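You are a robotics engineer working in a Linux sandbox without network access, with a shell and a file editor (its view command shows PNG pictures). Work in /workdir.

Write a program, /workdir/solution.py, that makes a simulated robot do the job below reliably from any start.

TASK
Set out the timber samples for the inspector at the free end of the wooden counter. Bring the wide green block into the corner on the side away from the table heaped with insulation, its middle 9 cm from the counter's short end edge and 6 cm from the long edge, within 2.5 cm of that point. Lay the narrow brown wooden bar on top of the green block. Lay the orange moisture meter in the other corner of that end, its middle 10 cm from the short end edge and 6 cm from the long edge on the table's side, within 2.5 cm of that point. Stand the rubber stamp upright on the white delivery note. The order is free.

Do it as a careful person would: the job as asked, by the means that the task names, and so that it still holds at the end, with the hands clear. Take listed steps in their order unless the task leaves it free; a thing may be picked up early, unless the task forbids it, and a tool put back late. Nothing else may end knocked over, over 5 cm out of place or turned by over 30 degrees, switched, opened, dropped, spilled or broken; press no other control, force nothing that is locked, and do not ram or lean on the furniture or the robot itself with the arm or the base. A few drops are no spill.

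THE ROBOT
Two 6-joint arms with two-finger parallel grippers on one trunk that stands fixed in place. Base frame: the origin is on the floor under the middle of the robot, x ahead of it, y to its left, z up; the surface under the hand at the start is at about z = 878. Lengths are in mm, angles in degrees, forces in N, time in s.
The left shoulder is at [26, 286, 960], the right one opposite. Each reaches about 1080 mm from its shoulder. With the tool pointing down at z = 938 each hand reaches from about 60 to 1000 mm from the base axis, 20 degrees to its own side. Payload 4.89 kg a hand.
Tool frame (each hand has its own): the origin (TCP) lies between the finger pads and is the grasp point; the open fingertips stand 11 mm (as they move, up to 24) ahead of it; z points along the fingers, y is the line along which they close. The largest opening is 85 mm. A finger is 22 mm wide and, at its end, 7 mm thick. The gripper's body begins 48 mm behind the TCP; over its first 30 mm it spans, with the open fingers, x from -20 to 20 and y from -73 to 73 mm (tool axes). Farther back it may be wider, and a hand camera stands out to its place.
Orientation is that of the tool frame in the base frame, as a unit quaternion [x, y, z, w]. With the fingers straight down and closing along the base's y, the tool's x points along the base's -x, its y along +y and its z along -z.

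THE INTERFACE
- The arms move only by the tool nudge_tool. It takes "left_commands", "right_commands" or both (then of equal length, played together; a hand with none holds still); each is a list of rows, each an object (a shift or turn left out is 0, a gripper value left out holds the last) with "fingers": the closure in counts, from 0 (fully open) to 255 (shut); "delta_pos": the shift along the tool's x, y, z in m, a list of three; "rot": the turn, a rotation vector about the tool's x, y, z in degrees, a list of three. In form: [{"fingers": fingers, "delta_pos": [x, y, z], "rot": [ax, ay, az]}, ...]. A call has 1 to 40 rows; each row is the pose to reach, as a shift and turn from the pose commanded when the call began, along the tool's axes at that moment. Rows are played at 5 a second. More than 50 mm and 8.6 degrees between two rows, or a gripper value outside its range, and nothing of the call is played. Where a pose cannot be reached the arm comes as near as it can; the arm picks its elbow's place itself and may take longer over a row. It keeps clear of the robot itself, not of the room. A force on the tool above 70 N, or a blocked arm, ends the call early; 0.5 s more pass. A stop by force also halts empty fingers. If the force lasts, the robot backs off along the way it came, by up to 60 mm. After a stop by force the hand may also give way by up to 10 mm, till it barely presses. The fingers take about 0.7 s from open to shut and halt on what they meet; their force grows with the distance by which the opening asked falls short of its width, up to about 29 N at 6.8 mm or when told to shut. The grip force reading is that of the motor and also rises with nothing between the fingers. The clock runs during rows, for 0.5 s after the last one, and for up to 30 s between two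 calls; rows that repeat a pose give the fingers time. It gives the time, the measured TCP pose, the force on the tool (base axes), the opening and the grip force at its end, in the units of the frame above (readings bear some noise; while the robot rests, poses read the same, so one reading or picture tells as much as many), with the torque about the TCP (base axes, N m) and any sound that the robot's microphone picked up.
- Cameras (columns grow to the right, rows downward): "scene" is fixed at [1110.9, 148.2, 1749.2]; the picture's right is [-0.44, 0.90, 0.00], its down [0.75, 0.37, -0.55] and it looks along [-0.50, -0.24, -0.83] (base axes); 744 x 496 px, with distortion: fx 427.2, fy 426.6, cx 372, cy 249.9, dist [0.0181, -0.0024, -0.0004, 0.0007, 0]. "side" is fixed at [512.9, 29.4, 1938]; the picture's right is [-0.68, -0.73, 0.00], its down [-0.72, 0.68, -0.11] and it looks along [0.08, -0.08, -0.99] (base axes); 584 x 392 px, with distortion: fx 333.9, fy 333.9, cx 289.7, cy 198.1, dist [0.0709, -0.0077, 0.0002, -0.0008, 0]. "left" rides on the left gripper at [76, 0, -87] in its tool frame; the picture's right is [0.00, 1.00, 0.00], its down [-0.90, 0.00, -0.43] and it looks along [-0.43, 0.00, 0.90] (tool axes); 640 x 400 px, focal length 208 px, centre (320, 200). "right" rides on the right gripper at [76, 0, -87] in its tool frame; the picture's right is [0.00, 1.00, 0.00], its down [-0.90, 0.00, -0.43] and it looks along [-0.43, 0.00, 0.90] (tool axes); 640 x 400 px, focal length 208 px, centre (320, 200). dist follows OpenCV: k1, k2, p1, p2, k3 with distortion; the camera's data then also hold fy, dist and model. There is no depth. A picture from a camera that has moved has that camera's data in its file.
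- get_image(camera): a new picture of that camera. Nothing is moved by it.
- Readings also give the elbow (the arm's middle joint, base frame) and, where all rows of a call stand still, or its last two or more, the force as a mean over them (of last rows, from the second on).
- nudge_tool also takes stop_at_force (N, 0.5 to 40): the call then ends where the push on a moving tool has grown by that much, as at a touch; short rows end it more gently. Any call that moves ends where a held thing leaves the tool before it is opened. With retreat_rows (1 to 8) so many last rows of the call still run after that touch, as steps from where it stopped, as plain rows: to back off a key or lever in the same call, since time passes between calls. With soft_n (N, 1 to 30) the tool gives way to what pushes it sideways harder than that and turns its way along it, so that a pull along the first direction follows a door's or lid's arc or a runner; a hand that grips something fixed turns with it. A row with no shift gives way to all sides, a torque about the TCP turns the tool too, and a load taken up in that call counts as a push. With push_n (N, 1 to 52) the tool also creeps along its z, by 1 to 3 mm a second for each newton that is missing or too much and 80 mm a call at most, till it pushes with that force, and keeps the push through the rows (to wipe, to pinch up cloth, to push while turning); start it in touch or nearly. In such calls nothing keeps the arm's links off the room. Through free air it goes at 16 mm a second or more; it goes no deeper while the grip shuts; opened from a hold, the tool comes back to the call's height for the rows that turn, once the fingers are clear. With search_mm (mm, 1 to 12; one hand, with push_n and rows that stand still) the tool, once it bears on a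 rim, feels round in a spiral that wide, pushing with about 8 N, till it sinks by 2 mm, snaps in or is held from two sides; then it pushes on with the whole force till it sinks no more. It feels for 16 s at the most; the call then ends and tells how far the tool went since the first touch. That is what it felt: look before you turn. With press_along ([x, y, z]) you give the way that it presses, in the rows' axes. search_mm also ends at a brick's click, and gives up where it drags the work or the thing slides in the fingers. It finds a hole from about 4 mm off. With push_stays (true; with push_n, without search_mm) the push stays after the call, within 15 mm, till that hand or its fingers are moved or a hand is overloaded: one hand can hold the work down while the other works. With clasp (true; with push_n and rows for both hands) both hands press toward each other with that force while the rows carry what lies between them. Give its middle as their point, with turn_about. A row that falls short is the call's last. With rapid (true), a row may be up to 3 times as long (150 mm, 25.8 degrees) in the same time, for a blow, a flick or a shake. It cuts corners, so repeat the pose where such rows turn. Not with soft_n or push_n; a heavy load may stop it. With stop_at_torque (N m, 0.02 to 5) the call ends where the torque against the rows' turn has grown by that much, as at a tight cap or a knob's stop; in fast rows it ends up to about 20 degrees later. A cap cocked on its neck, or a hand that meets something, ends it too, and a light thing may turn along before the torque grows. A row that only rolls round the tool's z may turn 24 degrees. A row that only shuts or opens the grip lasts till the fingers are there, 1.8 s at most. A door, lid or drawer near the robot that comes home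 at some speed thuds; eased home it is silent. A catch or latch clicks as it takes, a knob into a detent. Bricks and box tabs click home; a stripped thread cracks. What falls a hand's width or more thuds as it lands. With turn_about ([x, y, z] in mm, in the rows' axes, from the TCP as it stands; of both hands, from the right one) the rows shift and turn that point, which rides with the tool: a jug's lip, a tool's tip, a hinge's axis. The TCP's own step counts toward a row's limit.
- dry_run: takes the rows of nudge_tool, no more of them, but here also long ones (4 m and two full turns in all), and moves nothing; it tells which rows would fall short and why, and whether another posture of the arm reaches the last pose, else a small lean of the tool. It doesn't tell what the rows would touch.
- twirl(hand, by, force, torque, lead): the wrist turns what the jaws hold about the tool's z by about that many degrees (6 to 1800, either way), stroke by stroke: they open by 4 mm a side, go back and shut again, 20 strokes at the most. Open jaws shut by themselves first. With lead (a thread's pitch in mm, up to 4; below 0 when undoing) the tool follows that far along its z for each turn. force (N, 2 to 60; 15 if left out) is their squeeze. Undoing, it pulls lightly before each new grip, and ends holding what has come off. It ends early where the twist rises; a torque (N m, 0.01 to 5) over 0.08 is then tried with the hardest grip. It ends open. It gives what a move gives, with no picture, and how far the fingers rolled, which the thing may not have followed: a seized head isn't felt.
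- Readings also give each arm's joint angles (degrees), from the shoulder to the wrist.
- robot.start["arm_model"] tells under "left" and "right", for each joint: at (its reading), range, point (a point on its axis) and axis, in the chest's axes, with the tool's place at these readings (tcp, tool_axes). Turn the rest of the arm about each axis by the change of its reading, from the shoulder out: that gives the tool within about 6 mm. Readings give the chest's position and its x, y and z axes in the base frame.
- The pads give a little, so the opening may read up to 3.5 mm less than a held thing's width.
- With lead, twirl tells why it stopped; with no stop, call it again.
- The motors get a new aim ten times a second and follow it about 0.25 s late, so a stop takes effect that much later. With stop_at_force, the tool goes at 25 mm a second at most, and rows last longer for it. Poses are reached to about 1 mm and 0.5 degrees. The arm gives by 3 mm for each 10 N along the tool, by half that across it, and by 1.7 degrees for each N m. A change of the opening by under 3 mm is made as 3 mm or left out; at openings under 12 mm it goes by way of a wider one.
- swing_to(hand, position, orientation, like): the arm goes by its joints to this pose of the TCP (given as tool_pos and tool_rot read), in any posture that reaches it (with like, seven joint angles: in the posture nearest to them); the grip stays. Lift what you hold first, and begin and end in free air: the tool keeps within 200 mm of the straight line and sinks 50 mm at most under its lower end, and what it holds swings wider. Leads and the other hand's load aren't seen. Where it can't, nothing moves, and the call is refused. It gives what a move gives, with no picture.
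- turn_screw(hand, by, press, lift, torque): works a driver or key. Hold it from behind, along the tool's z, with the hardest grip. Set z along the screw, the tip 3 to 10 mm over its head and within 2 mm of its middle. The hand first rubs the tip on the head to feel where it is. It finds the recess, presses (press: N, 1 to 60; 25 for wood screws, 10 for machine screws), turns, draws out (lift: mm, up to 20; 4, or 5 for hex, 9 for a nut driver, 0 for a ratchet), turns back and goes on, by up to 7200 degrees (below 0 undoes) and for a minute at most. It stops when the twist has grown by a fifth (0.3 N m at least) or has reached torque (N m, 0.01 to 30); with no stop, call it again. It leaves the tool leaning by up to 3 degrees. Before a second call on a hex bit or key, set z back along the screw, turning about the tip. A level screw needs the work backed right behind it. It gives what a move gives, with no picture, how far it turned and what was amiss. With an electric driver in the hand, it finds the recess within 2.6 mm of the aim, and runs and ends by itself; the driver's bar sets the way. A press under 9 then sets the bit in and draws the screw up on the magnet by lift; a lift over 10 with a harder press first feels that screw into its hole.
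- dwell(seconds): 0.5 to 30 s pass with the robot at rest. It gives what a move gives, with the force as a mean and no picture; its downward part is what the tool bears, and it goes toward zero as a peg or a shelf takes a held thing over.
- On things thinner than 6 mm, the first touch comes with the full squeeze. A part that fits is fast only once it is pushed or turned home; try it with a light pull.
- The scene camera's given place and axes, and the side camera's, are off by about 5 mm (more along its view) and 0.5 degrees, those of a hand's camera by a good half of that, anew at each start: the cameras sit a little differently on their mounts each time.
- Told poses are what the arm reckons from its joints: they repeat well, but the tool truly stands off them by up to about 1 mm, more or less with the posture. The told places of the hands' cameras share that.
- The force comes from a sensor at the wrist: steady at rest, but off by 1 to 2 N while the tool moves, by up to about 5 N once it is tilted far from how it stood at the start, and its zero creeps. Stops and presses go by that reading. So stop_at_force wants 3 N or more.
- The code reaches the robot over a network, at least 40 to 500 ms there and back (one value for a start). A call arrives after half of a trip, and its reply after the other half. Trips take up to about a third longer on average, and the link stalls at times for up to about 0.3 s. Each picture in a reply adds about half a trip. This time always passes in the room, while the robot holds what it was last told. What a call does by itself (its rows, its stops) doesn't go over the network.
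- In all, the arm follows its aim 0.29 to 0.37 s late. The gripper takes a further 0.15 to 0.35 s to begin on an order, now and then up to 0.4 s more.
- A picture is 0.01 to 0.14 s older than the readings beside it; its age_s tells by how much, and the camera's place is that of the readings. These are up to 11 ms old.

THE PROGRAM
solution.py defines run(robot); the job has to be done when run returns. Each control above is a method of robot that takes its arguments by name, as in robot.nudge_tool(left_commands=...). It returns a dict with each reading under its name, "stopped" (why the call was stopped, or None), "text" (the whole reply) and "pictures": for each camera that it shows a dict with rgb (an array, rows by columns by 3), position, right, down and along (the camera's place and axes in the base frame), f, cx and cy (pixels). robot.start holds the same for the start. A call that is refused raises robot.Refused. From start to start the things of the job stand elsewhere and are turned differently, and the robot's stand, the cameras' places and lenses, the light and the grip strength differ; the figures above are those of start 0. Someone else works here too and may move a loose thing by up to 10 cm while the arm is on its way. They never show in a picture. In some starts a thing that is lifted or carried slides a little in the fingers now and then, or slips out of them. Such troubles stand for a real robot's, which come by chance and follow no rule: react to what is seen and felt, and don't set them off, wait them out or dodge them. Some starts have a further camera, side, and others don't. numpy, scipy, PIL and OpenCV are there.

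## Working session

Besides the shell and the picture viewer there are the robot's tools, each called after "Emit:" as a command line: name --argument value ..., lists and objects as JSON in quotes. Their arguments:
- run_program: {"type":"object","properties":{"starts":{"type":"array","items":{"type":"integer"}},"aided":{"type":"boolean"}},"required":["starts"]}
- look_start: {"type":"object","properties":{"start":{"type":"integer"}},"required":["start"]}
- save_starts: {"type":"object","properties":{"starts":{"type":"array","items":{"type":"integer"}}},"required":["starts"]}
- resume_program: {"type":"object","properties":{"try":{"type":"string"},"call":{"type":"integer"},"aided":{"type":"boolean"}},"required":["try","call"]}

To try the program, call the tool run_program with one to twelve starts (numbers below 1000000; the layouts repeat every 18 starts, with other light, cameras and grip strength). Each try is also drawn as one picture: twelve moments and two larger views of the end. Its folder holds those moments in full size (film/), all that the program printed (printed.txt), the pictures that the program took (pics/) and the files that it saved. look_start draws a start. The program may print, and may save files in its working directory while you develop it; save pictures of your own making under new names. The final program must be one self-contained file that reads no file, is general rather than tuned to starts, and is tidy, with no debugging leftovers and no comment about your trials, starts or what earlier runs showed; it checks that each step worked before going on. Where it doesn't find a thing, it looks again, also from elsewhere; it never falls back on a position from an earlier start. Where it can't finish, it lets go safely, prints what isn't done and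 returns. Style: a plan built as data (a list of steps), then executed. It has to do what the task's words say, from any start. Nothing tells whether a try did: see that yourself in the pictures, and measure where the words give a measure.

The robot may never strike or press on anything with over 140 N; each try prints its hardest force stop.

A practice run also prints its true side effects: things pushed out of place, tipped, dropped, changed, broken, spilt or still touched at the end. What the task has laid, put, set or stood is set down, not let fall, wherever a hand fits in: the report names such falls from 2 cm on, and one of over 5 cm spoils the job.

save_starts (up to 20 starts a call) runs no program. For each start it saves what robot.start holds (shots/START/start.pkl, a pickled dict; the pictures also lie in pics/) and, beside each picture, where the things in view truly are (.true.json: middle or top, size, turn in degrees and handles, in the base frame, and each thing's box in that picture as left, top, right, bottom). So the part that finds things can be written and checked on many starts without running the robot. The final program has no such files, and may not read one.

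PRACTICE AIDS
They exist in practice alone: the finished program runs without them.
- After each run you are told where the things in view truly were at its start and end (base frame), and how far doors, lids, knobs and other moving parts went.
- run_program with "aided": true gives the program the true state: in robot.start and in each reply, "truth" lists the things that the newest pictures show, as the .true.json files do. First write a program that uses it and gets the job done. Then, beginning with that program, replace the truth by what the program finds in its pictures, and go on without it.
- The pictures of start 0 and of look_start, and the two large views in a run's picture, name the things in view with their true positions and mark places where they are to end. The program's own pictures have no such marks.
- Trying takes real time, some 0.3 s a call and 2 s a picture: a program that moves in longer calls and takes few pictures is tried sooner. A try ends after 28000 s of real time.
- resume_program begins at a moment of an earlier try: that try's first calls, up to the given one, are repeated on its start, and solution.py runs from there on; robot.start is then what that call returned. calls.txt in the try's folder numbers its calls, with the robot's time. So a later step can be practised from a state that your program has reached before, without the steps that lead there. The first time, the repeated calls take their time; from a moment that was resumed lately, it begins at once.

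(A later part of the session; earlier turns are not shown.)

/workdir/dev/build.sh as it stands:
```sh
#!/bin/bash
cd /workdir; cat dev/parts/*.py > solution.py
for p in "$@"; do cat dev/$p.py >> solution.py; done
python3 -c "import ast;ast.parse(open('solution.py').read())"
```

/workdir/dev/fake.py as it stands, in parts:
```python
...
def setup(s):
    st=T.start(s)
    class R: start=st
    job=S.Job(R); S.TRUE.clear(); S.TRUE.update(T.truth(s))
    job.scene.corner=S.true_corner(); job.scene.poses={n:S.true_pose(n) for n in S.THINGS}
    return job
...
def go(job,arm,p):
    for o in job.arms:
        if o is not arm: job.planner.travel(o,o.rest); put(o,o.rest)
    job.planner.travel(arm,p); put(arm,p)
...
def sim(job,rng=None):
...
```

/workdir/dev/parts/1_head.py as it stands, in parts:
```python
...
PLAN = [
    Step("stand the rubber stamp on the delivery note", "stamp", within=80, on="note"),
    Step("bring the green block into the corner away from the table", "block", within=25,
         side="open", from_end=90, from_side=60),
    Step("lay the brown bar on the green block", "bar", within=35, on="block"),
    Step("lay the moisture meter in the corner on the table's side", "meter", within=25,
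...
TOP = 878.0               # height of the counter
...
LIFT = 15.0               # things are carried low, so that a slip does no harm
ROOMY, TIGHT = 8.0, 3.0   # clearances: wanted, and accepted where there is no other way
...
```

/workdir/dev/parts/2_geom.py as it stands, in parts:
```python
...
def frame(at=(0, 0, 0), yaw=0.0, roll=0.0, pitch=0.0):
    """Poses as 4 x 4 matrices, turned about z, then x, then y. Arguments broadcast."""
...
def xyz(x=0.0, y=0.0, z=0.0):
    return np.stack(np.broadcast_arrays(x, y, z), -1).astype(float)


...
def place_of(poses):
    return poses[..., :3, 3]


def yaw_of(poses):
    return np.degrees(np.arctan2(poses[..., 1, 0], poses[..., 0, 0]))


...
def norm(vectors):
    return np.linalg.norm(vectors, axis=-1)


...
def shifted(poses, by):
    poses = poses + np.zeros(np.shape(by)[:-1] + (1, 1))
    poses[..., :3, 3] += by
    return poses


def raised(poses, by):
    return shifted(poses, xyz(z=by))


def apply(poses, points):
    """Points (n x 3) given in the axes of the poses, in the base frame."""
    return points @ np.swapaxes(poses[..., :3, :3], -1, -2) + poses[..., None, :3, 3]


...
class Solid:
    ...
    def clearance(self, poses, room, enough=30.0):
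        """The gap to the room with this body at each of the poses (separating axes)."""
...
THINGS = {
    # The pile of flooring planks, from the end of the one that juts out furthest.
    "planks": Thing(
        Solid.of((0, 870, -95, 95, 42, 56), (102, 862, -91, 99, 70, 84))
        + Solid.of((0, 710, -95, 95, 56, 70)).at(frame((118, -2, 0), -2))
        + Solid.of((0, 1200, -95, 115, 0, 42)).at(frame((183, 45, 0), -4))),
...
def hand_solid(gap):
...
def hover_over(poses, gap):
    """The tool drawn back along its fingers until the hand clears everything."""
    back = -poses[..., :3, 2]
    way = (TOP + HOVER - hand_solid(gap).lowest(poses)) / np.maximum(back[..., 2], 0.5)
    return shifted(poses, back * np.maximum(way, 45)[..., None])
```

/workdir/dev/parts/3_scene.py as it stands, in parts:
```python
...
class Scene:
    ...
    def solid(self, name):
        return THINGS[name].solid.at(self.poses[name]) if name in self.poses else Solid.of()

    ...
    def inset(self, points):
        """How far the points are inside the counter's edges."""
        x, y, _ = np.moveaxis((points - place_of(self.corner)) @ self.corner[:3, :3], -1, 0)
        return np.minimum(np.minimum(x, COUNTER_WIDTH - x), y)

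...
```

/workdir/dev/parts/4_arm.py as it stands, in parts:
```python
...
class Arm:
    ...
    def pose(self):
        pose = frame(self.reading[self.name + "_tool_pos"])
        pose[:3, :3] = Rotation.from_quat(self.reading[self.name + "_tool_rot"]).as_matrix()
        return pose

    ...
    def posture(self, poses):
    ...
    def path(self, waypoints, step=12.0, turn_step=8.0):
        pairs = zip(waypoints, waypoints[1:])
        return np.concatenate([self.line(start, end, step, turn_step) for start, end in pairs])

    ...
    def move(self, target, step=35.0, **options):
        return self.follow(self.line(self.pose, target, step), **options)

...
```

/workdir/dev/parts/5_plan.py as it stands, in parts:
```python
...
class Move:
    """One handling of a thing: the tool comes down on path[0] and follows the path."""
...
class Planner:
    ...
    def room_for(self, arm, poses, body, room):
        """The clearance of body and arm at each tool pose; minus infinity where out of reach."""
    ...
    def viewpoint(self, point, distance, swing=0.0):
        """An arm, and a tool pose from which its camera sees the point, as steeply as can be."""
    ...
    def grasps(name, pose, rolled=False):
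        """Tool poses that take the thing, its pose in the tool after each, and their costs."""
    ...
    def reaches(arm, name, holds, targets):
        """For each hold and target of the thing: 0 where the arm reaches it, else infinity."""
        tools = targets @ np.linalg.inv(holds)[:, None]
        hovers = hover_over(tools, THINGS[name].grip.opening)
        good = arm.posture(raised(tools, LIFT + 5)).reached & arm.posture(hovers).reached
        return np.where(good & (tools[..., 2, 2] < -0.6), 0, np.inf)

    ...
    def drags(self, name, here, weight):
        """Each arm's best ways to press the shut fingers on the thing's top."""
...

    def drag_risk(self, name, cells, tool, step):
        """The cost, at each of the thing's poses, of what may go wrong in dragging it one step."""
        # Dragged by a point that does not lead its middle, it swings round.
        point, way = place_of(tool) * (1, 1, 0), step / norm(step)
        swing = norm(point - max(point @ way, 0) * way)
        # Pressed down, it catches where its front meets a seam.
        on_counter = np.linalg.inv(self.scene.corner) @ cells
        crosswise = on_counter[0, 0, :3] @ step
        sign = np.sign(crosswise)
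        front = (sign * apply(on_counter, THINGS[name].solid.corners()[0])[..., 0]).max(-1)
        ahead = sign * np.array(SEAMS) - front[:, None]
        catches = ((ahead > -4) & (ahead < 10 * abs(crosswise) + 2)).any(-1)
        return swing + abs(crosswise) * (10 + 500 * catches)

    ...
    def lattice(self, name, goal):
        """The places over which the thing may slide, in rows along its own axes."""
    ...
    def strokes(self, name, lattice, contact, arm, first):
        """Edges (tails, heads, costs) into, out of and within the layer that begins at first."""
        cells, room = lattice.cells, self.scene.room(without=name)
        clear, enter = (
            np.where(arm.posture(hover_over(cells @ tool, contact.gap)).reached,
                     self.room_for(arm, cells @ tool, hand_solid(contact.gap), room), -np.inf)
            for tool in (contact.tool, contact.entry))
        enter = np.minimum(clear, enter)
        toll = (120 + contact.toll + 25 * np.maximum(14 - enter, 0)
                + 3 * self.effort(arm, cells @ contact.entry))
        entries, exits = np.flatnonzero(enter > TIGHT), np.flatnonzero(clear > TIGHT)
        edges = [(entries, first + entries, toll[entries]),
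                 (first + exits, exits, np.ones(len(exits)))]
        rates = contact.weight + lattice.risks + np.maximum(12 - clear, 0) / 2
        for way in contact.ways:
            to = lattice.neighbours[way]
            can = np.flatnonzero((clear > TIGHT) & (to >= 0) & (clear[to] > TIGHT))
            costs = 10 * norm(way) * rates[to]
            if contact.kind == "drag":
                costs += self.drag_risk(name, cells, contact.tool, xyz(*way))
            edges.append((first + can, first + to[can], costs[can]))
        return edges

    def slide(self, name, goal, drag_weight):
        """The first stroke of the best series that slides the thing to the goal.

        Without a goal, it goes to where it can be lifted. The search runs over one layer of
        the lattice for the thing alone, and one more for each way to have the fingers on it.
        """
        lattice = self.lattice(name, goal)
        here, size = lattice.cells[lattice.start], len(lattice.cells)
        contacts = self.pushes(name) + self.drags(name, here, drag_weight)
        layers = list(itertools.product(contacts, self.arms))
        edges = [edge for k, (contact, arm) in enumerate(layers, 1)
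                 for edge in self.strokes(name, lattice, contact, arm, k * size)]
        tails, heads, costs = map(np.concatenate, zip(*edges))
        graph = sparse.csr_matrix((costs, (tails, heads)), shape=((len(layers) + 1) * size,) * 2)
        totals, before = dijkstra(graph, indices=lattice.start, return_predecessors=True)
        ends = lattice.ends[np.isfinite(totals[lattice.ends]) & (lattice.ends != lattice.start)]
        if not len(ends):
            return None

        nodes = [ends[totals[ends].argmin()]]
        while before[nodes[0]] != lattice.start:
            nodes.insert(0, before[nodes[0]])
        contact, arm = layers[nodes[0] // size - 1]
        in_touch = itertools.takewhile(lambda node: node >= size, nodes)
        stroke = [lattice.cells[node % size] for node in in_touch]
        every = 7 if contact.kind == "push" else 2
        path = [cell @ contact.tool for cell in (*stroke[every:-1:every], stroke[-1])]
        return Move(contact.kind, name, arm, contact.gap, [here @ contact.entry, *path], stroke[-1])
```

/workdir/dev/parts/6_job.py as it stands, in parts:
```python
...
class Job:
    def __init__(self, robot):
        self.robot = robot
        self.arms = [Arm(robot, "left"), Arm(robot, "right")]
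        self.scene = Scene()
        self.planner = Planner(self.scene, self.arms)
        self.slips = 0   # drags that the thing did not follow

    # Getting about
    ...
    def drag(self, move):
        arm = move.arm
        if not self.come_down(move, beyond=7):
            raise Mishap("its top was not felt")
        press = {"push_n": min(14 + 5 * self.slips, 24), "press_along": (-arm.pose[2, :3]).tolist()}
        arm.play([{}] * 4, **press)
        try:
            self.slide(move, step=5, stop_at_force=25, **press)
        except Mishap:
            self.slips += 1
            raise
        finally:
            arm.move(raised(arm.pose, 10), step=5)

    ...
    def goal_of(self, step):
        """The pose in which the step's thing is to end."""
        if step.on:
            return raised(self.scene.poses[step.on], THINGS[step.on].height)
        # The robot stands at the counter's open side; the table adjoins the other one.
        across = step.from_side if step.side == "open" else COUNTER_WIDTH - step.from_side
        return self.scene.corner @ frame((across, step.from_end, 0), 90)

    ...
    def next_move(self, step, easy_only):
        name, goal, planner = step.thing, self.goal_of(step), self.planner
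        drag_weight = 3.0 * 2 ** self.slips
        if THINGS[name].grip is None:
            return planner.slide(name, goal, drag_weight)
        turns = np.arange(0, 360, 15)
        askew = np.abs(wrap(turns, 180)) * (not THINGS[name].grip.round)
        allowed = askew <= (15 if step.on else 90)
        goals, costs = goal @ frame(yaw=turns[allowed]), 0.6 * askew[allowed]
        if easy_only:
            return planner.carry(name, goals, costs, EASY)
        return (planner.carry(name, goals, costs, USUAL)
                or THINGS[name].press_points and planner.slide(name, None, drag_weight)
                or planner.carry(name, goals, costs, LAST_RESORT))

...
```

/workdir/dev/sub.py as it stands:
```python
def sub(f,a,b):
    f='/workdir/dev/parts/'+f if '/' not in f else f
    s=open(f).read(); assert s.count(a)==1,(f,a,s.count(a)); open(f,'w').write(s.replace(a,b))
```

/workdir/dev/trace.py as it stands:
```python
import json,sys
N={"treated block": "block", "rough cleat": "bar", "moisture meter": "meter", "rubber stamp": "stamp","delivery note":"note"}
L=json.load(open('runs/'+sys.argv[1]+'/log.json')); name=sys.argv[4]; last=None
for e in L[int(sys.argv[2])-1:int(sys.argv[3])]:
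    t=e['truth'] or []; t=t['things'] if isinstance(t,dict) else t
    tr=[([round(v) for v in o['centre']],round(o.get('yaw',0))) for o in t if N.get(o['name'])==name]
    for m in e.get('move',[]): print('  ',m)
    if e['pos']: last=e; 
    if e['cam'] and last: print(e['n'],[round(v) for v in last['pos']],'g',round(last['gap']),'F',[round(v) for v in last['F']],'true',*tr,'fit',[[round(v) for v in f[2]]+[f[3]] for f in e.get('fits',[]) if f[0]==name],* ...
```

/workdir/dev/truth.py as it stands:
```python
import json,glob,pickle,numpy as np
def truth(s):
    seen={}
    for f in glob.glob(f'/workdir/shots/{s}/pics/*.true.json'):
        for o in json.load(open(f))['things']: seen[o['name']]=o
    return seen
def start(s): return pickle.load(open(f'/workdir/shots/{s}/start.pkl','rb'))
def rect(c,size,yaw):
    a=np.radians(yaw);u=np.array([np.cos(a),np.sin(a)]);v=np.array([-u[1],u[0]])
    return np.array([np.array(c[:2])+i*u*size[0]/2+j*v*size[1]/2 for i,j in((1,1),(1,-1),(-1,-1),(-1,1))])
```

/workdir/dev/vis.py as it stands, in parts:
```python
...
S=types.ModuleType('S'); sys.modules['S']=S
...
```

```bash
cd /workdir && cat dev/sub.py && cat > /tmp/e.py <<'E'
import sys; sys.path.insert(0,'/workdir/dev')
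from sub import sub
sub('5_plan','''        _, holds, costs = self.grasps(name, frame((0, 0, TOP)))
        holds, hand, wanted = holds[costs < 50], hand_solid(thing.grip.opening), 2 * ROOMY + 4
        free = thing.solid.clearance(raised(cells, LIFT), room) > wanted
        done = np.zeros(len(cells), bool)
        for arm in self.arms:
            for hold, reached in zip(holds, np.isfinite(self.reaches(arm, name, holds, cells))):
                left = reached & free & ~done
                if left.any():
                    tools = cells[left] @ np.linalg.inv(hold)
                    done[left] = self.room_for(arm, tools, hand, room) > wanted
        return done
''','''        tools, _, costs = self.grasps(name, frame((0, 0, TOP)))
        holds = np.linalg.inv(raised(tools[costs < 80], -TOP))
        hand, wanted = hand_solid(thing.grip.opening), 2 * ROOMY + 4
        free = thing.solid.clearance(raised(cells, LIFT), room) > wanted
        done = np.zeros(len(cells), bool)
        for arm in self.arms:
            further = self.reaches(arm, name, holds, arm.further_out(cells, 0.01))
            for hold, reached in zip(holds, np.isfinite(further)):
                left = reached & free & ~done
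                if left.any():
                    tools = cells[left] @ np.linalg.inv(hold)
                    done[left] = self.room_for(arm, tools, hand, room) > wanted
        return done
''')
sub('5_plan','''            further = shifted(spots, 0.02 * (place_of(spots) - arm.base) * (1, 1, 0))
            from_spots = to_goal[:, None] + self.reaches(arm, name, holds, further)
''','''            further = arm.further_out(spots, 0.02)
            from_spots = to_goal[:, None] + self.reaches(arm, name, holds, further)
''')
sub('5_plan','''        inward = (arm.base - place_of(ends)) * (1, 1, 0)
        near_start, near_target = shifted(ends, 0.2 * inward + xyz(z=30))
''','''        near_start, near_target = raised(arm.further_out(ends, -0.2), 30)
''')
sub('5_plan','(10 + 500 * catches)','(10 + 2000 * catches)')
sub('4_arm','''    def line(self, start,''','''    def further_out(self, poses, share):
        """The poses moved away from the shoulder, by that share of their distance."""
        return shifted(poses, share * (place_of(poses) - self.base) * (1, 1, 0))

    def line(self, start,''')
E
python3 /tmp/e.py; time DETAIL=1 dev/py dev/fake.py 0 2>&1 | sort -n
```

```text
def sub(f,a,b):
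    f='/workdir/dev/parts/'+f if '/' not in f else f
    s=open(f).read(); assert s.count(a)==1,(f,a,s.count(a)); open(f,'w').write(s.replace(a,b))
0 0 OK   c:stamp:l p:block:r c:bar:l c:meter:l[t38 >[810,210]] c:meter:r[t30 >[964,-150]]
1 0 OK   c:stamp:r d:block:r[t0 >[470,-100]] p:block:r p:block:r (bar?0s) c:meter:r[t22 >[964,-300]] d:bar:r[t0 >[731,76]] c:bar:l
2 0 OK   c:stamp:r d:block:l[t0 >[310,93]] p:block:r c:bar:l c:meter:l[t30 >[864,-100]]
3 0 OK   c:stamp:l d:block:l(5s)[t0 >[482,198]] p:block:l d:block:l[t0 >[360,89]] p:block:r c:bar:l c:meter:l[t38 >[914,-100]]
4 0 OK   c:stamp:r p:block:r p:block:r c:bar:l (meter?0s) d:meter:l[t42 >[937,22]] c:meter:l[t45 >[816,110]] c:meter:r[t30 >[1014,-250]]
5 0 OK   c:stamp:r p:block:r p:block:r c:bar:l (meter?0s) d:meter:l[t30 >[943,19]] c:meter:l[t45 >[900,64]] c:meter:r[t22 >[964,-250]]
6 0 OK   c:stamp:r d:block:l[t0 >[461,-54]] p:block:r c:bar:l (meter?0s) d:meter:l[t30 >[937,241]] c:meter:l[t30 >[860,110]] c:meter:r[t30 >[1014,-250]]
7 0 OK   c:stamp:r d:block:l[t0 >[361,40]] p:block:r c:bar:l c:meter:l[t0 >[716,254]] c:meter:r[t22 >[914,-150]]
8 0 OK   c:stamp:l d:block:l[t0 >[408,47]] p:block:r p:block:r (bar?2s) c:meter:r[t22 >[914,-150]] c:bar:l
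9 0 OK   c:stamp:r p:block:l p:block:r c:bar:l c:meter:l[t45 >[964,-100]]
10 0 OK   c:stamp:l d:block:l[t0 >[411,45]] p:block:r (bar?0s) c:meter:l[t0 >[496,74]] c:meter:r[t30 >[964,-150]] d:bar:l[t0 >[705,193]] p:bar:l c:bar:l
11 0 OK   c:stamp:r d:block:l[t0 >[310,89]] p:block:r c:bar:l c:meter:l[t22 >[864,-100]]
12 0 OK   c:stamp:l d:block:r[t0 >[410,-260]] (bar?0s) c:meter:l[t0 >[810,110]] c:meter:r[t12 >[964,-250]] d:bar:l[t0 >[735,189]] c:bar:l
13 0 OK   c:stamp:r d:block:l[t0 >[411,-2]] p:block:r c:bar:l c:meter:l[t22 >[810,160]] c:meter:r[t22 >[964,-200]]
14 0 OK   c:stamp:l d:block:l[t0 >[411,-8]] p:block:r c:bar:l c:meter:l[t30 >[810,160]] c:meter:r[t22 >[964,-200]]
15 0 OK   c:stamp:l d:block:l[t0 >[361,-4]] p:block:r c:bar:l c:meter:l[t0 >[760,160]] c:meter:r[t12 >[914,-200]]
16 0 OK   c:stamp:r d:block:l[t0 >[361,-109]] p:block:r c:bar:l c:meter:r[t22 >[914,-300]]
17 0 OK   c:stamp:r d:block:l[t0 >[360,93]] p:block:r (bar?0s) c:meter:l[t38 >[914,-100]] d:bar:l[t0 >[647,216]] c:bar:rTraceback (most recent call last):
  File "/tmp/e.py", line 3, in <module>
    sub('5_plan','''        _, holds, costs = self.grasps(name, frame((0, 0, TOP)))
    ~~~^^^^^^^^^^^^^^^^^^^^^^^^^^^^^^^^^^^^^^^^^^^^^^^^^^^^^^^^^^^^^^^^^^^^^^^^^^^^
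            holds, hand, wanted = holds[costs < 50], hand_solid(thing.grip.opening), 2 * ROOMY + 4
            ^^^^^^^^^^^^^^^^^^^^^^^^^^^^^^^^^^^^^^^^^^^^^^^^^^^^^^^^^^^^^^^^^^^^^^^^^^^^^^^^^^^^^^
    ...<21 lines>...
            return done
            ^^^^^^^^^^^
    ''')
    ^^^^
  File "/workdir/dev/sub.py", line 3, in sub
    s=open(f).read(); assert s.count(a)==1,(f,a,s.count(a)); open(f,'w').write(s.replace(a,b))
      ~~~~^^^
FileNotFoundError: [Errno 2] No such file or directory: '/workdir/dev/parts/5_plan'

real	1m14.585s
user	2m9.437s
sys	0m1.229s
```

```bash
cd /workdir && sed -i "s/sub('5_plan'/sub('5_plan.py'/; s/sub('4_arm'/sub('4_arm.py'/" /tmp/e.py && python3 /tmp/e.py && time DETAIL=1 dev/py dev/fake.py 0 2>&1 | sort -n | grep -E 'd:meter|FAIL|^(1|3|10|12|17) '
```

```text
1 0 OK   c:stamp:r d:block:r[t0 >[470,-100]] p:block:r p:block:r (bar?0s) c:meter:r[t22 >[964,-300]] d:bar:r[t0 >[731,76]] c:bar:l
3 0 OK   c:stamp:l d:block:l(5s)[t0 >[482,198]] p:block:l d:block:l[t0 >[360,89]] p:block:r c:bar:l c:meter:l[t38 >[914,-100]]
4 0 OK   c:stamp:r p:block:r p:block:r c:bar:l (meter?0s) d:meter:l[t52 >[997,242]] c:meter:l[t38 >[860,110]] c:meter:r[t30 >[1014,-250]]
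5 0 OK   c:stamp:r p:block:r p:block:r c:bar:l (meter?0s) d:meter:l[t30 >[963,29]] c:meter:l[t45 >[900,64]] c:meter:r[t22 >[964,-250]]
6 0 OK   c:stamp:r d:block:l[t0 >[461,-54]] p:block:r c:bar:l (meter?0s) d:meter:l[t30 >[997,241]] c:meter:l[t38 >[860,110]] c:meter:r[t30 >[1014,-250]]
10 0 OK   c:stamp:l d:block:l[t0 >[411,45]] p:block:r (bar?0s) c:meter:l[t0 >[496,74]] c:meter:r[t30 >[964,-150]] d:bar:l[t0 >[705,193]] p:bar:l c:bar:l
12 0 OK   c:stamp:l d:block:r[t0 >[410,-260]] (bar?0s) c:meter:l[t0 >[810,110]] c:meter:r[t12 >[964,-250]] d:bar:l[t0 >[735,189]] c:bar:l
17 0 OK   c:stamp:r d:block:l[t0 >[360,93]] p:block:r (bar?0s) c:meter:l[t38 >[914,-100]] d:bar:l[t0 >[647,216]] c:bar:r
real	1m18.527s
user	2m11.731s
sys	0m1.563s
```

```bash
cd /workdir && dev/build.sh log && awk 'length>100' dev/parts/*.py
```

```text
(no output)
```

Emit:
run_program --starts '[4,22,41,42]' --aided true

```text
start 4: the program ran to its end; ended at 502 s after 310 calls; force stops 0; side effects: none; picture: runs/014_start4/film.png
truly, at the start (base frame, mm): moisture meter middle [1007.0, -18.0, 892.0], turned 0.0 degrees; counter frame middle [737.0, 603.0, 439.0], turned -90.0 degrees; rubber stamp middle [433.0, -233.0, 917.0], turned 87.0 degrees; delivery note middle [770.0, -140.0, 878.0], its own corners [[581.0, -60.0, 878.0], [677.0, -323.0, 878.0], [959.0, -220.0, 878.0], [863.0, 43.0, 878.0]], 100% lying open; treated block middle [521.0, -102.0, 897.0], turned -90.0 degrees; rough cleat middle [872.0, 160.0, 897.0], turned -21.0 degrees
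truly, at the end (base frame, mm): moisture meter middle [1013.0, -250.0, 892.0], turned 150.0 degrees; counter frame middle [737.0, 603.0, 439.0], turned -90.0 degrees; rubber stamp middle [771.0, -140.0, 917.0], turned 81.0 degrees; delivery note middle [770.0, -140.0, 878.0], its own corners [[581.0, -60.0, 878.0], [677.0, -323.0, 878.0], [959.0, -220.0, 878.0], [863.0, 43.0, 878.0]], 100% lying open; treated block middle [452.0, -261.0, 897.0], turned -90.0 degrees; rough cleat middle [452.0, -261.0, 935.0], turned 91.0 degrees; flooring plank middle [540.0, 580.0, 955.0], turned -83.0 degrees; flooring plank middle [560.0, 575.0, 941.0], turned -85.0 degrees; flooring plank middle [550.0, 535.0, 927.0], turned -83.0 degrees; flooring plank middle [500.0, 895.0, 885.0], turned -87.0 degrees
truly, parts that move: moisture meter power switch turns from 0 (shut) to 50 (open) degrees: -0 at the start, -0 to -0 on the way, -0 at the end
#16 carry stamp r
#57 push block r
Moving the block: something is not where it was expected; looking again.
#67 drag block r
Moving the block: something is not where it was expected; looking again.
#82 drag block r
Moving the block: something is not where it was expected; looking again.
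#96 push block r
#116 carry bar l
#186 drag meter l
Moving the meter: it caught on something; looking again.
#205 drag meter r
#226 carry meter l
Moving the meter: it slides in the jaws; looking again.
#260 carry meter r
Everything was seen in its place.

start 22: the program ran to its end; ended at 456 s after 293 calls; force stops 0; side effects: none; picture: runs/014_start22/film.png
truly, at the start (base frame, mm): moisture meter middle [1007.0, -18.0, 892.0], turned 0.0 degrees; counter frame middle [737.0, 603.0, 439.0], turned -90.0 degrees; rubber stamp middle [433.0, -233.0, 917.0], turned 87.0 degrees; delivery note middle [770.0, -140.0, 878.0], its own corners [[581.0, -60.0, 878.0], [677.0, -323.0, 878.0], [959.0, -220.0, 878.0], [863.0, 43.0, 878.0]], 100% lying open; treated block middle [521.0, -102.0, 897.0], turned -90.0 degrees; rough cleat middle [872.0, 160.0, 897.0], turned -21.0 degrees; flooring plank middle [550.0, 535.0, 927.0], turned -83.0 degrees
truly, at the end (base frame, mm): moisture meter middle [1010.0, -250.0, 892.0], turned 150.0 degrees; counter frame middle [737.0, 603.0, 439.0], turned -90.0 degrees; rubber stamp middle [770.0, -139.0, 917.0], turned 78.0 degrees; delivery note middle [770.0, -140.0, 878.0], its own corners [[581.0, -60.0, 878.0], [677.0, -323.0, 878.0], [959.0, -220.0, 878.0], [863.0, 43.0, 878.0]], 100% lying open; treated block middle [456.0, -259.0, 897.0], turned -90.0 degrees; rough cleat middle [455.0, -259.0, 935.0], turned -89.0 degrees; flooring plank middle [540.0, 580.0, 955.0], turned -83.0 degrees; flooring plank middle [560.0, 575.0, 941.0], turned -85.0 degrees; flooring plank middle [550.0, 535.0, 927.0], turned -83.0 degrees; flooring plank middle [490.0, 900.0, 913.0], turned -87.0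 degrees
truly, parts that move: moisture meter power switch turns from 0 (shut) to 50 (open) degrees: -0 at the start, -0 to -0 on the way, -0 at the end
#15 carry stamp r
#56 push block r
#75 push block r
#93 carry bar l
#162 drag meter l
#204 carry meter l
#239 carry meter r
Everything was seen in its place.

start 41: the program ran to its end; ended at 528 s after 307 calls; force stops 0; side effects: none; picture: runs/014_start41/film.png
truly, at the start (base frame, mm): moisture meter middle [983.0, 19.0, 892.0], turned 0.0 degrees; counter frame middle [687.0, 603.0, 439.0], turned -90.0 degrees; rubber stamp middle [418.0, -295.0, 917.0], turned -123.0 degrees; delivery note middle [720.0, -140.0, 878.0], its own corners [[531.0, -60.0, 878.0], [627.0, -323.0, 878.0], [909.0, -220.0, 878.0], [813.0, 43.0, 878.0]], 100% lying open; treated block middle [463.0, -140.0, 897.0], turned -90.0 degrees; rough cleat middle [825.0, 125.0, 897.0], turned -40.0 degrees; flooring plank middle [490.0, 580.0, 955.0], turned -83.0 degrees; flooring plank middle [510.0, 575.0, 941.0], turned -85.0 degrees; flooring plank middle [500.0, 535.0, 927.0], turned -83.0 degrees; flooring plank middle [460.0, 880.0, 899.0], turned -87.0 degrees; flooring plank middle [440.0, 900.0, 913.0], turned -87.0 degrees
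truly, at the end (base frame, mm): moisture meter middle [961.0, -249.0, 892.0], turned 164.0 degrees; counter frame middle [687.0, 603.0, 439.0], turned -90.0 degrees; rubber stamp middle [723.0, -138.0, 917.0], turned -116.0 degrees; delivery note middle [720.0, -140.0, 878.0], its own corners [[531.0, -60.0, 878.0], [627.0, -323.0, 878.0], [909.0, -220.0, 878.0], [813.0, 43.0, 878.0]], 100% lying open; treated block middle [407.0, -259.0, 897.0], turned -90.0 degrees; rough cleat middle [406.0, -259.0, 935.0], turned -91.0 degrees; flooring plank middle [490.0, 580.0, 955.0], turned -83.0 degrees; flooring plank middle [510.0, 575.0, 941.0], turned -85.0 degrees; flooring plank middle [500.0, 535.0, 927.0], turned -83.0 degrees; flooring plank middle [440.0, 900.0, 913.0], turned -87.0 degrees; flooring plank middle [460.0, 880.0, 899.0], turned -87.0 degrees
truly, parts that move: moisture meter power switch turns from 0 (shut) to 50 (open) degrees: -0 at the start, -0 to -0 on the way, -0 at the end
#16 carry stamp r
#57 push block r
#74 push block r
#91 carry bar l
Moving the bar: it slides in the jaws; looking again.
#117 carry bar l
#176 drag meter l
#192 carry meter l
#230 carry meter r
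Moving the meter: it slides in the jaws; looking again.
#250 carry meter r
Moving the meter: it slides in the jaws; looking again.
#268 carry meter r
Everything was seen in its place.

start 42: the program ran to its end; ended at 516 s after 285 calls; force stops 0; side effects: none; picture: runs/014_start42/film.png
truly, at the start (base frame, mm): moisture meter middle [1027.0, 241.0, 892.0], turned 0.0 degrees; counter frame middle [737.0, 603.0, 439.0], turned -90.0 degrees; rubber stamp middle [553.0, -290.0, 917.0], turned 95.0 degrees; delivery note middle [770.0, -140.0, 878.0], its own corners [[581.0, -60.0, 878.0], [677.0, -323.0, 878.0], [959.0, -220.0, 878.0], [863.0, 43.0, 878.0]], 100% lying open; treated block middle [471.0, 45.0, 897.0], turned -90.0 degrees; rough cleat middle [858.0, 125.0, 897.0], turned 106.0 degrees; flooring plank middle [550.0, 535.0, 927.0], turned -83.0 degrees; flooring plank middle [540.0, 580.0, 955.0], turned -83.0 degrees; flooring plank middle [560.0, 575.0, 941.0], turned -85.0 degrees
truly, at the end (base frame, mm): moisture meter middle [1013.0, -253.0, 892.0], turned 150.0 degrees; counter frame middle [737.0, 603.0, 439.0], turned -90.0 degrees; rubber stamp middle [772.0, -141.0, 917.0], turned 99.0 degrees; delivery note middle [770.0, -140.0, 878.0], its own corners [[581.0, -60.0, 878.0], [677.0, -323.0, 878.0], [959.0, -220.0, 878.0], [863.0, 43.0, 878.0]], 100% lying open; treated block middle [461.0, -262.0, 897.0], turned -90.0 degrees; rough cleat middle [461.0, -261.0, 935.0], turned 90.0 degrees; flooring plank middle [540.0, 580.0, 955.0], turned -83.0 degrees; flooring plank middle [560.0, 575.0, 941.0], turned -85.0 degrees; flooring plank middle [550.0, 535.0, 927.0], turned -83.0 degrees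; flooring plank middle [490.0, 900.0, 913.0], turned -87.0 degrees; flooring plank middle [510.0, 880.0, 899.0], turned -87.0 degrees
truly, parts that move: moisture meter power switch turns from 0 (shut) to 50 (open) degrees: -0 at the start, -0 to -0 on the way, -0 at the end
#16 carry stamp r
#52 drag block l
#75 push block r
#95 carry bar l
#163 drag meter l
#181 carry meter l
Moving the meter: it slides in the jaws; looking again.
#203 carry meter l
#229 carry meter r
Everything was seen in its place.
```

```bash
cd /workdir && python3 dev/trace.py 014_start4 50 250 meter | sed -n '/drag meter/,$p' | cut -c1-150 | head -40; echo; python3 dev/trace.py 014_start22 158 216 meter | cut -c1-150; echo;  python3 dev/trace.py 014_start4 54 116 block | cut -c1-170
```

```text
   drag meter left gap 0 from [990, -17, 931] yaw -180 tilt 42 roll 0 n=4 zmax 931 -> [956, 2, 878] yaw 90 (0.9s)
186 [924, -18, 1003] g 85 F [0, 0, 1] true ([1007, -18, 892], 0) fit [[1006, -18, 878, 90, 0.55]] 
189 [947, -18, 977] g 0 F [0, 0, 1] true ([1007, -18, 892], 0) fit [[1006, -18, 878, 91, 0.54]] 
191 [968, -18, 950] g 0 F [0, 0, 1] true ([1007, -18, 892], 0) fit [[1005, -18, 878, 91, 0.5]] 
193 [987, -17, 931] g 0 F [1, 0, 4] true ([1010, -18, 892], 0) fit [[1008, -18, 878, 90, 0.5]] 9 (left hand): the force on the too
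196 [973, -18, 931] g 0 F [11, -1, 25] true ([997, -18, 893], 0) fit [[995, -18, 878, 91, 0.48]] 
201 [883, -8, 1004] g 85 F [1, 0, 1] true ([995, -16, 892], -1) fit [[993, -16, 878, 89, 0.52]] 
   drag meter right gap 0 from [983, -22, 932] yaw 29 tilt 30 roll 0 n=3 zmax 932 -> [954, 5, 878] yaw 89 (1.0s)
205 [945, -41, 1002] g 85 F [-1, -1, 0] true ([995, -16, 892], -1) fit [[993, -14, 878, 89, 0.53]] 
208 [958, -35, 977] g 0 F [0, -1, 0] true ([995, -16, 892], -1) fit [[993, -14, 878, 89, 0.53]] 
210 [970, -28, 951] g 0 F [-1, -1, 0] true ([995, -16, 892], -1) fit [[994, -14, 878, 89, 0.48]] 
212 [980, -23, 932] g 0 F [0, -1, 1] true ([996, -15, 892], -1) fit [[994, -14, 878, 89, 0.46]] 8 (right hand): the force on the to
215 [964, -2, 932] g 0 F [1, -2, 24] true ([981, 6, 892], -1) fit [[979, 7, 878, 88, 0.48]] 
217 [945, 0, 932] g 0 F [6, -1, 23] true ([962, 8, 892], -1) fit [[959, 9, 878, 88, 0.5]] 
221 [908, -19, 998] g 85 F [0, -1, 0] true ([956, 8, 892], 1) fit [[954, 8, 878, 91, 0.53]] 
224 [939, 106, 995] g 85 F [2, 1, 2] true ([956, 8, 892], 1) fit [[957, 5, 878, 90, 0.51]] 
   carry meter left gap 85.0 from [956, 12, 903] yaw -82 tilt 45 roll 0 n=6 zmax 918 -> [814, 110, 878] yaw -120 (0.2s)
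226 [944, 102, 995] g 85 F [2, 2, 1] true ([956, 8, 892], 1) fit [[956, 6, 878, 90, 0.5]] 
228 [947, 80, 972] g 85 F [2, 2, 1] true ([956, 8, 892], 1) fit [[955, 6, 878, 89, 0.51]] 
230 [950, 57, 948] g 85 F [2, 2, 2] true ([956, 8, 892], 1) fit [[956, 6, 878, 90, 0.47]] 
232 [953, 34, 927] g 85 F [2, 1, 1] true ([956, 8, 892], 1) fit [[955, 6, 878, 90, 0.43]] 
234 [956, 13, 903] g 85 F [2, 2, 1] true ([956, 8, 892], 1) fit [[959, 11, 878, 96, 0.36]] 
236 [956, 13, 904] g 57 F [2, 1, 4] true ([957, 8, 892], 6) fit [[956, 9, 878, 96, 0.32]] 
238 [956, 11, 917] g 56 F [2, 1, -1] true ([957, 7, 906], 6) fit [] -1 
240 [951, 19, 918] g 56 F [2, 2, 0] true ([953, 15, 907], 21) fit [] 0 
242 [947, 26, 919] g 56 F [2, 1, 0] true ([949, 22, 907], 36) fit [] 0 
244 [942, 32, 918] g 56 F [1, 1, 0] true ([945, 30, 907], 51) fit [] 1 
246 [925, 57, 917] g 56 F [0, 0, -1] true ([930, 58, 906], 99) fit [] 3 
248 [922, 61, 919] g 56 F [0, 0, -1] true ([926, 63, 907], 110) fit [] 3 
250 [919, 67, 918] g 56 F [0, -1, -1] true ([923, 69, 907], 119) fit [] 3 

160 [962, 54, 1004] g 85 F [-1, -2, 2] true ([1007, -18, 892], 0) fit [[1006, -18, 878, 90, 0.56]] 
   drag meter left gap 0 from [997, -2, 929] yaw 120 tilt 52 roll 0 n=13 zmax 929 -> [996, 222, 878] yaw 90 (0.8s)
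162 [952, 77, 1001] g 85 F [-1, -2, 2] true ([1007, -18, 892], 0) fit [[1006, -18, 878, 90, 0.56]] 
165 [962, 58, 981] g 0 F [-1, -2, 2] true ([1007, -18, 892], 0) fit [[1007, -18, 878, 90, 0.53]] 
167 [974, 37, 962] g 0 F [-1, -2, 2] true ([1007, -18, 892], 0) fit [[1007, -18, 878, 90, 0.52]] 
169 [986, 18, 943] g 0 F [-1, -2, 2] true ([1007, -18, 892], 0) fit [[1007, -19, 878, 90, 0.47]] 
171 [994, 4, 929] g 0 F [0, -4, 4] true ([1008, -19, 892], 0) fit [[1007, -21, 878, 91, 0.46]] 8 (left hand): the force on the too
174 [996, 17, 929] g 0 F [-3, -6, 13] true ([1011, -6, 892], 0) fit [[1009, -8, 878, 91, 0.46]] 
176 [998, 39, 930] g 0 F [0, -4, 14] true ([1012, 16, 892], 0) fit [[1011, 16, 878, 91, 0.45]] 
178 [997, 57, 929] g 0 F [1, -5, 14] true ([1011, 35, 892], 0) fit [[1010, 35, 878, 90, 0.45]] 
180 [996, 79, 930] g 0 F [0, -5, 14] true ([1011, 56, 892], 0) fit [[1009, 55, 878, 92, 0.45]] 
182 [997, 97, 930] g 0 F [0, -7, 14] true ([1011, 74, 892], 0) fit [[1010, 75, 878, 91, 0.45]] 
184 [996, 119, 929] g 0 F [0, -5, 13] true ([1011, 96, 892], 1) fit [[1009, 95, 878, 92, 0.45]] 
186 [996, 137, 929] g 0 F [-2, -7, 15] true ([1011, 114, 892], 1) fit [[1008, 112, 878, 92, 0.45]] 
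188 [996, 160, 929] g 0 F [0, -5, 15] true ([1011, 137, 892], 1) fit [[1011, 138, 878, 90, 0.45]] 
190 [997, 178, 929] g 0 F [-1, -6, 13] true ([1011, 155, 892], 1) fit [[1009, 153, 878, 92, 0.45]] 
192 [996, 199, 930] g 0 F [0, -4, 15] true ([1010, 176, 892], 1) fit [[1008, 174, 878, 92, 0.45]] 
194 [996, 217, 929] g 0 F [0, -6, 13] true ([1011, 194, 892], 1) fit [[1010, 193, 878, 91, 0.45]] 
196 [987, 240, 929] g 0 F [1, -4, 14] true ([1002, 217, 892], 1) fit [[1000, 217, 878, 92, 0.44]] 
200 [944, 315, 1002] g 85 F [-1, -2, 2] true ([1002, 217, 892], 1) fit [[1001, 216, 878, 92, 0.55]] 
   carry meter left gap 85.0 from [1000, 222, 904] yaw -73 tilt 38 roll 0 n=5 zmax 919 -> [856, 110, 878] yaw -150 (0.1s)
204 [980, 290, 994] g 85 F [-1, -2, 2] true ([1002, 217, 892], 1) fit [[1002, 215, 878, 90, 0.54]] 
206 [985, 272, 970] g 85 F [-1, -2, 1] true ([1002, 217, 892], 1) fit [[1003, 215, 878, 90, 0.54]] 
208 [990, 256, 949] g 85 F [-1, -2, 2] true ([1002, 217, 892], 1) fit [[1003, 215, 878, 90, 0.52]] 
210 [995, 238, 927] g 85 F [0, -2, 1] true ([1002, 217, 892], 1) fit [[1002, 215, 878, 91, 0.48]] 
212 [1000, 222, 903] g 85 F [-1, -2, 1] true ([1002, 217, 892], 1) fit [[1004, 214, 878, 93, 0.4]] 
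214 [999, 222, 905] g 56 F [-1, -2, 3] true ([1001, 217, 892], 16) fit [[1002, 214, 878, 104, 0.33]] 
216 [1000, 221, 917] g 56 F [-1, -2, -1] true ([1002, 215, 905], 16) fit [] -2 

55 [770, -139, 995] g 85 F [0, 0, 0] true ([521, -102, 897], -90) fit [] 
   push block right gap 57.0 from [520, 9, 906] yaw 90 tilt 0 roll 0 n=4 zmax 906 -> [520, -260, 878] yaw 90 (2.0s)
57 [520, 9, 998] g 85 F [0, 0, 0] true ([521, -102, 897], -90) fit [[521, -102, 878, 90, 0.44]] 
60 [520, 8, 968] g 57 F [0, 0, 0] true ([521, -102, 897], -90) fit [[522, -101, 878, 90, 0.43]] 
62 [521, 9, 937] g 57 F [0, 0, 0] true ([518, -2, 897], -90) fit [[518, 0, 878, 91, 0.41]] 
65 [520, 9, 998] g 85 F [-1, 0, -1] true ([518, -2, 897], -90) fit [[518, -1, 878, 90, 0.5]] 
   drag block right gap 0 from [518, -1, 940] yaw 90 tilt 0 roll 0 n=4 zmax 940 -> [459, -61, 878] yaw 90 (2.6s)
67 [518, 0, 1002] g 85 F [-1, 0, 0] true ([518, -2, 897], -90) fit [[518, -1, 878, 91, 0.49]] 
70 [519, -1, 967] g 0 F [0, 0, 0] true ([518, -2, 897], -90) fit [[518, -1, 878, 91, 0.45]] 
72 [518, -1, 940] g 0 F [0, 0, 1] true ([518, -2, 897], -90) fit [[518, -1, 878, 91, 0.43]] 9 (right hand): the force on the to
75 [501, -18, 940] g 0 F [4, 6, 13] true ([501, -17, 897], -84) fit [[501, -17, 878, 95, 0.43]] 
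77 [479, -41, 940] g 0 F [5, 5, 14] true ([478, -41, 897], -80) fit [[478, -40, 878, 100, 0.42]] 
81 [477, -43, 1002] g 85 F [0, 0, 0] true ([477, -42, 897], -80) fit [[477, -42, 878, 100, 0.48]] 
   drag block right gap 0 from [477, -42, 940] yaw 90 tilt 0 roll 0 n=2 zmax 940 -> [459, -62, 878] yaw 90 (1.9s)
82 [477, -43, 1002] g 85 F [0, 0, 0] true ([477, -42, 897], -80) fit [[476, -42, 878, 100, 0.48]] 
85 [477, -43, 967] g 0 F [0, 0, 0] true ([477, -42, 897], -80) fit [[476, -42, 878, 100, 0.44]] 
87 [477, -42, 939] g 0 F [0, 0, 1] true ([477, -42, 897], -80) fit [[476, -41, 878, 100, 0.42]] 9 (right hand): the force on the to
90 [462, -58, 940] g 0 F [6, 6, 16] true ([463, -58, 897], -79) fit [[462, -57, 878, 101, 0.43]] 
94 [459, -62, 1002] g 85 F [0, 0, 0] true ([461, -60, 897], -79) fit [[460, -60, 878, 101, 0.49]] 
   push block right gap 57.0 from [460, 51, 906] yaw 90 tilt 0 roll 0 n=4 zmax 906 -> [460, -260, 878] yaw 90 (1.8s)
96 [461, 51, 998] g 85 F [0, 0, 0] true ([461, -60, 897], -79) fit [[460, -60, 878, 101, 0.43]] 
99 [461, 51, 968] g 57 F [-1, 0, 0] true ([461, -60, 897], -79) fit [[460, -60, 878, 101, 0.43]] 
101 [460, 51, 937] g 57 F [0, 0, 0] true ([461, -60, 897], -79) fit [[460, -60, 878, 101, 0.42]] 
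103 [460, 50, 906] g 57 F [0, 0, 0] true ([461, -60, 897], -79) fit [[460, -60, 878, 100, 0.41]] 
105 [459, -39, 907] g 57 F [0, 1, 0] true ([452, -130, 897], -90) fit [[452, -130, 878, 90, 0.4]] 
107 [461, -109, 906] g 57 F [0, 2, 0] true ([453, -200, 897], -90) fit [[454, -200, 878, 90, 0.41]] 
109 [460, -169, 906] g 57 F [0, 2, 0] true ([452, -261, 897], -90) fit [[453, -263, 878, 90, 0.4]] 
113 [460, -162, 998] g 85 F [0, 0, 0] true ([452, -261, 897], -90) fit [[452, -261, 878, 91, 0.46]] 
   carry bar left gap 68 from [871, 162, 910] yaw -21 tilt 0 roll 0 n=7 zmax 970 -> [452, -261, 916] yaw -89 (0.5s)
116 [872, 163, 994] g 85 F [0, 0, 0] true ([452, -261, 897], -90) fit [] 
```

```bash
cd /workdir && cat > /tmp/e.py <<'E'
import sys; sys.path.insert(0,'/workdir/dev')
from sub import sub
sub('6_job.py','''        self.slips = 0   # drags that the thing did not follow
''','''        self.slips = dict.fromkeys(THINGS, 0)   # drags that each thing did not follow
''')
sub('6_job.py','''        press = {"push_n": min(14 + 5 * self.slips, 24), "press_along": (-arm.pose[2, :3]).tolist()}
''','''        press = {"push_n": min(14 + 5 * self.slips[move.thing], 24),
                 "press_along": (-arm.pose[2, :3]).tolist()}
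''')
sub('6_job.py','self.slips += 1','self.slips[move.thing] += 1')
sub('6_job.py','2 ** self.slips','2 ** self.slips[name]')
sub('5_plan.py','''    def drag_risk(self, name, cells, tool, step):
        """The cost, at each of the thing's poses, of what may go wrong in dragging it one step."""
        # Dragged by a point that does not lead its middle, it swings round.
        point, way = place_of(tool) * (1, 1, 0), step / norm(step)
''','''    def drag_risk(self, name, cells, contact, step):
        """The cost, at each of the thing's poses, of what may go wrong in dragging it one step."""
        # Dragged by a point that does not lead its middle, it swings round.
        point, way = place_of(contact.tool) * (1, 1, 0), step / norm(step)
''')
sub('5_plan.py','(10 + 2000 * catches)','(10 + 700 * contact.weight * catches)')
sub('5_plan.py','self.drag_risk(name, cells, contact.tool, xyz(*way))','self.drag_risk(name, cells, contact, xyz(*way))')
sub('5_plan.py','''        return Move(contact.kind, name, arm, contact.gap, [here @ contact.entry, *path], stroke[-1])
''','''        result = frame(place_of(stroke[-1]),
                       yaw_of(here if contact.kind == "push" else self.scene.poses[name]))
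        return Move(contact.kind, name, arm, contact.gap, [here @ contact.entry, *path], result)
''')
E
python3 /tmp/e.py; cat > dev/t_met.py <<'E'
from fake import *
import fake; fake.DETAIL=1
def one(a):
    s,x,y,yaw=a
    job=setup(s); sc=job.scene
    for p in S.apply(job.scene.corner,S.xyz((540,130,130,540),(130,130,500,560))): go(job,*job.planner.viewpoint(p,420))
    for st in S.PLAN[:3]: sc.poses[st.thing]=job.goal_of(st)
    sc.poses['meter']=S.frame((x,y,S.TOP),yaw)
    print(a,*sim(job),flush=True)
Pool(2).map(one,[(4,1043,-50,71),(4,1043,-50,90),(4,1040,-120,90),(4,1040,60,90),(4,1040,330,90),(4,1010,-100,90),(4,1010,-200,90),(4,1013,-290,90),(4,1030,0,60),(4,1000,0,70),(4,1000,-100,110),(4,1030,-200,110),(4,1035,-215,60),(4,1000,-40,-90),(4,1020,100,-110)],1)
E
dev/py dev/t_met.py
```

```text
(4, 1043, -50, 90) OK   (meter?0s) d:meter:r[t42 >[953,-100]] c:meter:r[t22 >[1014,-250]]
(4, 1040, -120, 90) OK   (meter?0s) d:meter:r[t30 >[950,-20]] c:meter:l[t45 >[816,110]] c:meter:r[t30 >[1014,-250]]
(4, 1043, -50, 71) FAIL (meter?0s) (meter?1s) (meter?1s) (meter?1s)
(4, 1040, 60, 90) OK   (meter?0s) d:meter:l[t42 >[980,100]] c:meter:l[t45 >[860,154]] c:meter:r[t30 >[1014,-250]]
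(4, 1040, 330, 90) OK   (meter?0s) d:meter:l[t30 >[990,330]] c:meter:l[t38 >[860,110]] c:meter:r[t30 >[1014,-250]]
(4, 1010, -100, 90) OK   (meter?0s) d:meter:r[t30 >[950,-20]] c:meter:l[t45 >[816,110]] c:meter:r[t30 >[1014,-250]]
(4, 1010, -200, 90) OK   (meter?0s) d:meter:r[t30 >[970,-200]] c:meter:r[t22 >[1014,-250]]
(4, 1013, -290, 90) OK   (meter?0s) d:meter:r[t30 >[973,-310]] c:meter:r[t22 >[1014,-250]]
(4, 1000, 0, 70) OK   (meter?0s) d:meter:l[t42 >[955,-37]] c:meter:r[t22 >[1014,-250]]
(4, 1030, 0, 60) FAIL (meter?0s) (meter?1s) (meter?1s) (meter?1s)
(4, 1000, -100, 110) OK   (meter?0s) d:meter:r[t30 >[962,-82]] c:meter:l[t45 >[860,110]] c:meter:r[t30 >[1014,-250]]
(4, 1035, -215, 60) OK   (meter?0s) d:meter:r[t30 >[1008,-222]] c:meter:r[t22 >[1014,-250]]
(4, 1030, -200, 110) OK   (meter?0s) d:meter:r[t42 >[1019,-23]] d:meter:l[t42 >[1020,62]] c:meter:l[t45 >[860,154]] c:meter:r[t30 >[1014,-250]]
(4, 1000, -40, -90) OK   (meter?0s) d:meter:r[t30 >[970,-50]] c:meter:r[t45 >[1014,-250]]
(4, 1020, 100, -110) OK   (meter?0s) d:meter:l[t30 >[1018,356]] c:meter:l[t45 >[860,154]] c:meter:r[t30 >[1014,-250]]
```

```bash
cd /workdir && cat > /tmp/t.py <<'E'
from fake import *
job=setup(4); sc=job.scene; pl=job.planner
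for st in S.PLAN[:3]: sc.poses[st.thing]=job.goal_of(st)
for x,y,yaw in ((1043,-50,71),(1030,0,60)):
    sc.poses['meter']=here=S.frame((x,y,S.TOP),yaw)
    L=pl.lattice('meter',None); print(len(L.cells),len(L.ends))
    for c in pl.drags('meter',here,3): print(c.toll/5,round(float(S.yaw_of(here@c.tool))),[bool(a.posture(here@c.tool).reached) for a in job.arms],[bool(a.posture(S.hover_over(here@c.tool,0)).reached) for a in job.arms])
    print(S.place_of(L.cells[L.ends])[::10,:2].round().tolist())
    print(sc.inset(S.place_of(here)))
E
dev/py /tmp/t.py
```

```text
612 295
[[844.0, -320.0], [860.0, -304.0], [863.0, -295.0], [886.0, -292.0], [936.0, -299.0], [996.0, -309.0], [902.0, -276.0], [962.0, -286.0], [867.0, -254.0], [918.0, -261.0], [968.0, -267.0], [874.0, -235.0], [915.0, -238.0], [956.0, -242.0], [987.0, -242.0], [893.0, -210.0], [924.0, -210.0], [947.0, -207.0], [969.0, -204.0], [981.0, -198.0], [994.0, -192.0], [900.0, -159.0], [903.0, -150.0], [906.0, -140.0], [979.0, -144.0], [963.0, -128.0], [938.0, -109.0], [973.0, -100.0], [929.0, -74.0], [948.0, -49.0]]
30.5
700 399
[[931.0, -312.0], [844.0, -262.0], [918.0, -293.0], [832.0, -243.0], [915.0, -280.0], [828.0, -230.0], [902.0, -261.0], [977.0, -292.0], [890.0, -242.0], [964.0, -274.0], [878.0, -224.0], [952.0, -255.0], [865.0, -205.0], [940.0, -237.0], [853.0, -187.0], [919.0, -213.0], [976.0, -234.0], [889.0, -184.0], [955.0, -211.0], [868.0, -161.0], [942.0, -192.0], [1008.0, -218.0], [921.0, -168.0], [978.0, -190.0], [892.0, -140.0], [940.0, -156.0], [980.0, -167.0], [893.0, -117.0], [924.0, -124.0], [955.0, -130.0], [986.0, -136.0], [899.0, -86.0], [930.0, -93.0], [961.0, -99.0], [975.0, -95.0], [888.0, -45.0], [893.0, -37.0], [964.0, -54.0], [943.0, -31.0], [913.0, -2.0]]
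43.5
```

```bash
cd /workdir && time DETAIL=1 dev/py dev/fake.py 1 2 3 4 5 6 > /tmp/f.txt 2>&1; grep -c OK /tmp/f.txt; grep -E 'FAIL|LOOP|Error|\[the|HIGH| r-?[0-9]' /tmp/f.txt; grep -E 'JUMP.*d:meter|d:meter.*JUMP' /tmp/f.txt | sed 's/.*c:bar:[lr]//' 
```

```text
108
4 3 OK   JUMP (stamp?2s) (block?2s) (meter?0s) c:stamp:r^50HIGH p:block:r p:block:r c:bar:l d:meter:l[t52 >[997,242]] c:meter:l[t38 >[860,110]] c:meter:r[t30 >[1014,-250]]
 (meter?0s) d:meter:l[t52 >[997,242]] c:meter:l[t38 >[860,110]] c:meter:r[t30 >[1014,-250]]
 (meter?0s) d:meter:l[t30 >[963,29]] c:meter:l[t45 >[900,64]] c:meter:r[t22 >[964,-250]]
 (meter?0s) d:meter:l[t30 >[997,241]] c:meter:l[t38 >[860,110]] c:meter:r[t30 >[1014,-250]]
 (meter?0s) d:meter:l[t52 >[997,242]] c:meter:l[t38 >[860,110]] c:meter:r[t30 >[1014,-250]]
 (meter?0s) d:meter:l[t30 >[997,241]] c:meter:l[t38 >[860,110]] c:meter:r[t30 >[1014,-250]]
 d:meter:l[t52 >[997,242]] c:meter:l[t38 >[860,110]] c:meter:r[t30 >[1014,-250]]
 (meter?0s) d:meter:l[t30 >[997,241]] c:meter:l[t38 >[860,110]] c:meter:r[t30 >[1014,-250]]
 (meter?0s) d:meter:l[t52 >[997,242]] c:meter:l[t38 >[860,110]] c:meter:r[t30 >[1014,-250]]
 (meter?0s) d:meter:l[t30 >[963,29]] c:meter:l[t45 >[900,64]] c:meter:r[t22 >[964,-250]]
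 (meter?0s) d:meter:l[t30 >[997,241]] c:meter:l[t38 >[860,110]] c:meter:r[t30 >[1014,-250]]
 (meter?0s) d:meter:l[t52 >[997,242]] c:meter:l[t38 >[860,110]] c:meter:r[t30 >[1014,-250]]
 (meter?0s) d:meter:l[t30 >[963,29]] c:meter:l[t45 >[900,64]] c:meter:r[t22 >[964,-250]]
 (meter?0s) d:meter:l[t30 >[997,241]] c:meter:l[t38 >[860,110]] c:meter:r[t30 >[1014,-250]]
 (meter?0s) d:meter:l[t52 >[997,242]] c:meter:l[t38 >[860,110]] c:meter:r[t30 >[1014,-250]]
 (meter?0s) d:meter:l[t30 >[963,29]] c:meter:l[t45 >[900,64]] c:meter:r[t22 >[964,-250]]
 (meter?0s) d:meter:l[t30 >[997,241]] c:meter:l[t38 >[860,110]] c:meter:r[t30 >[1014,-250]]
real	7m29.374s
user	14m17.396s
sys	0m6.996s
```

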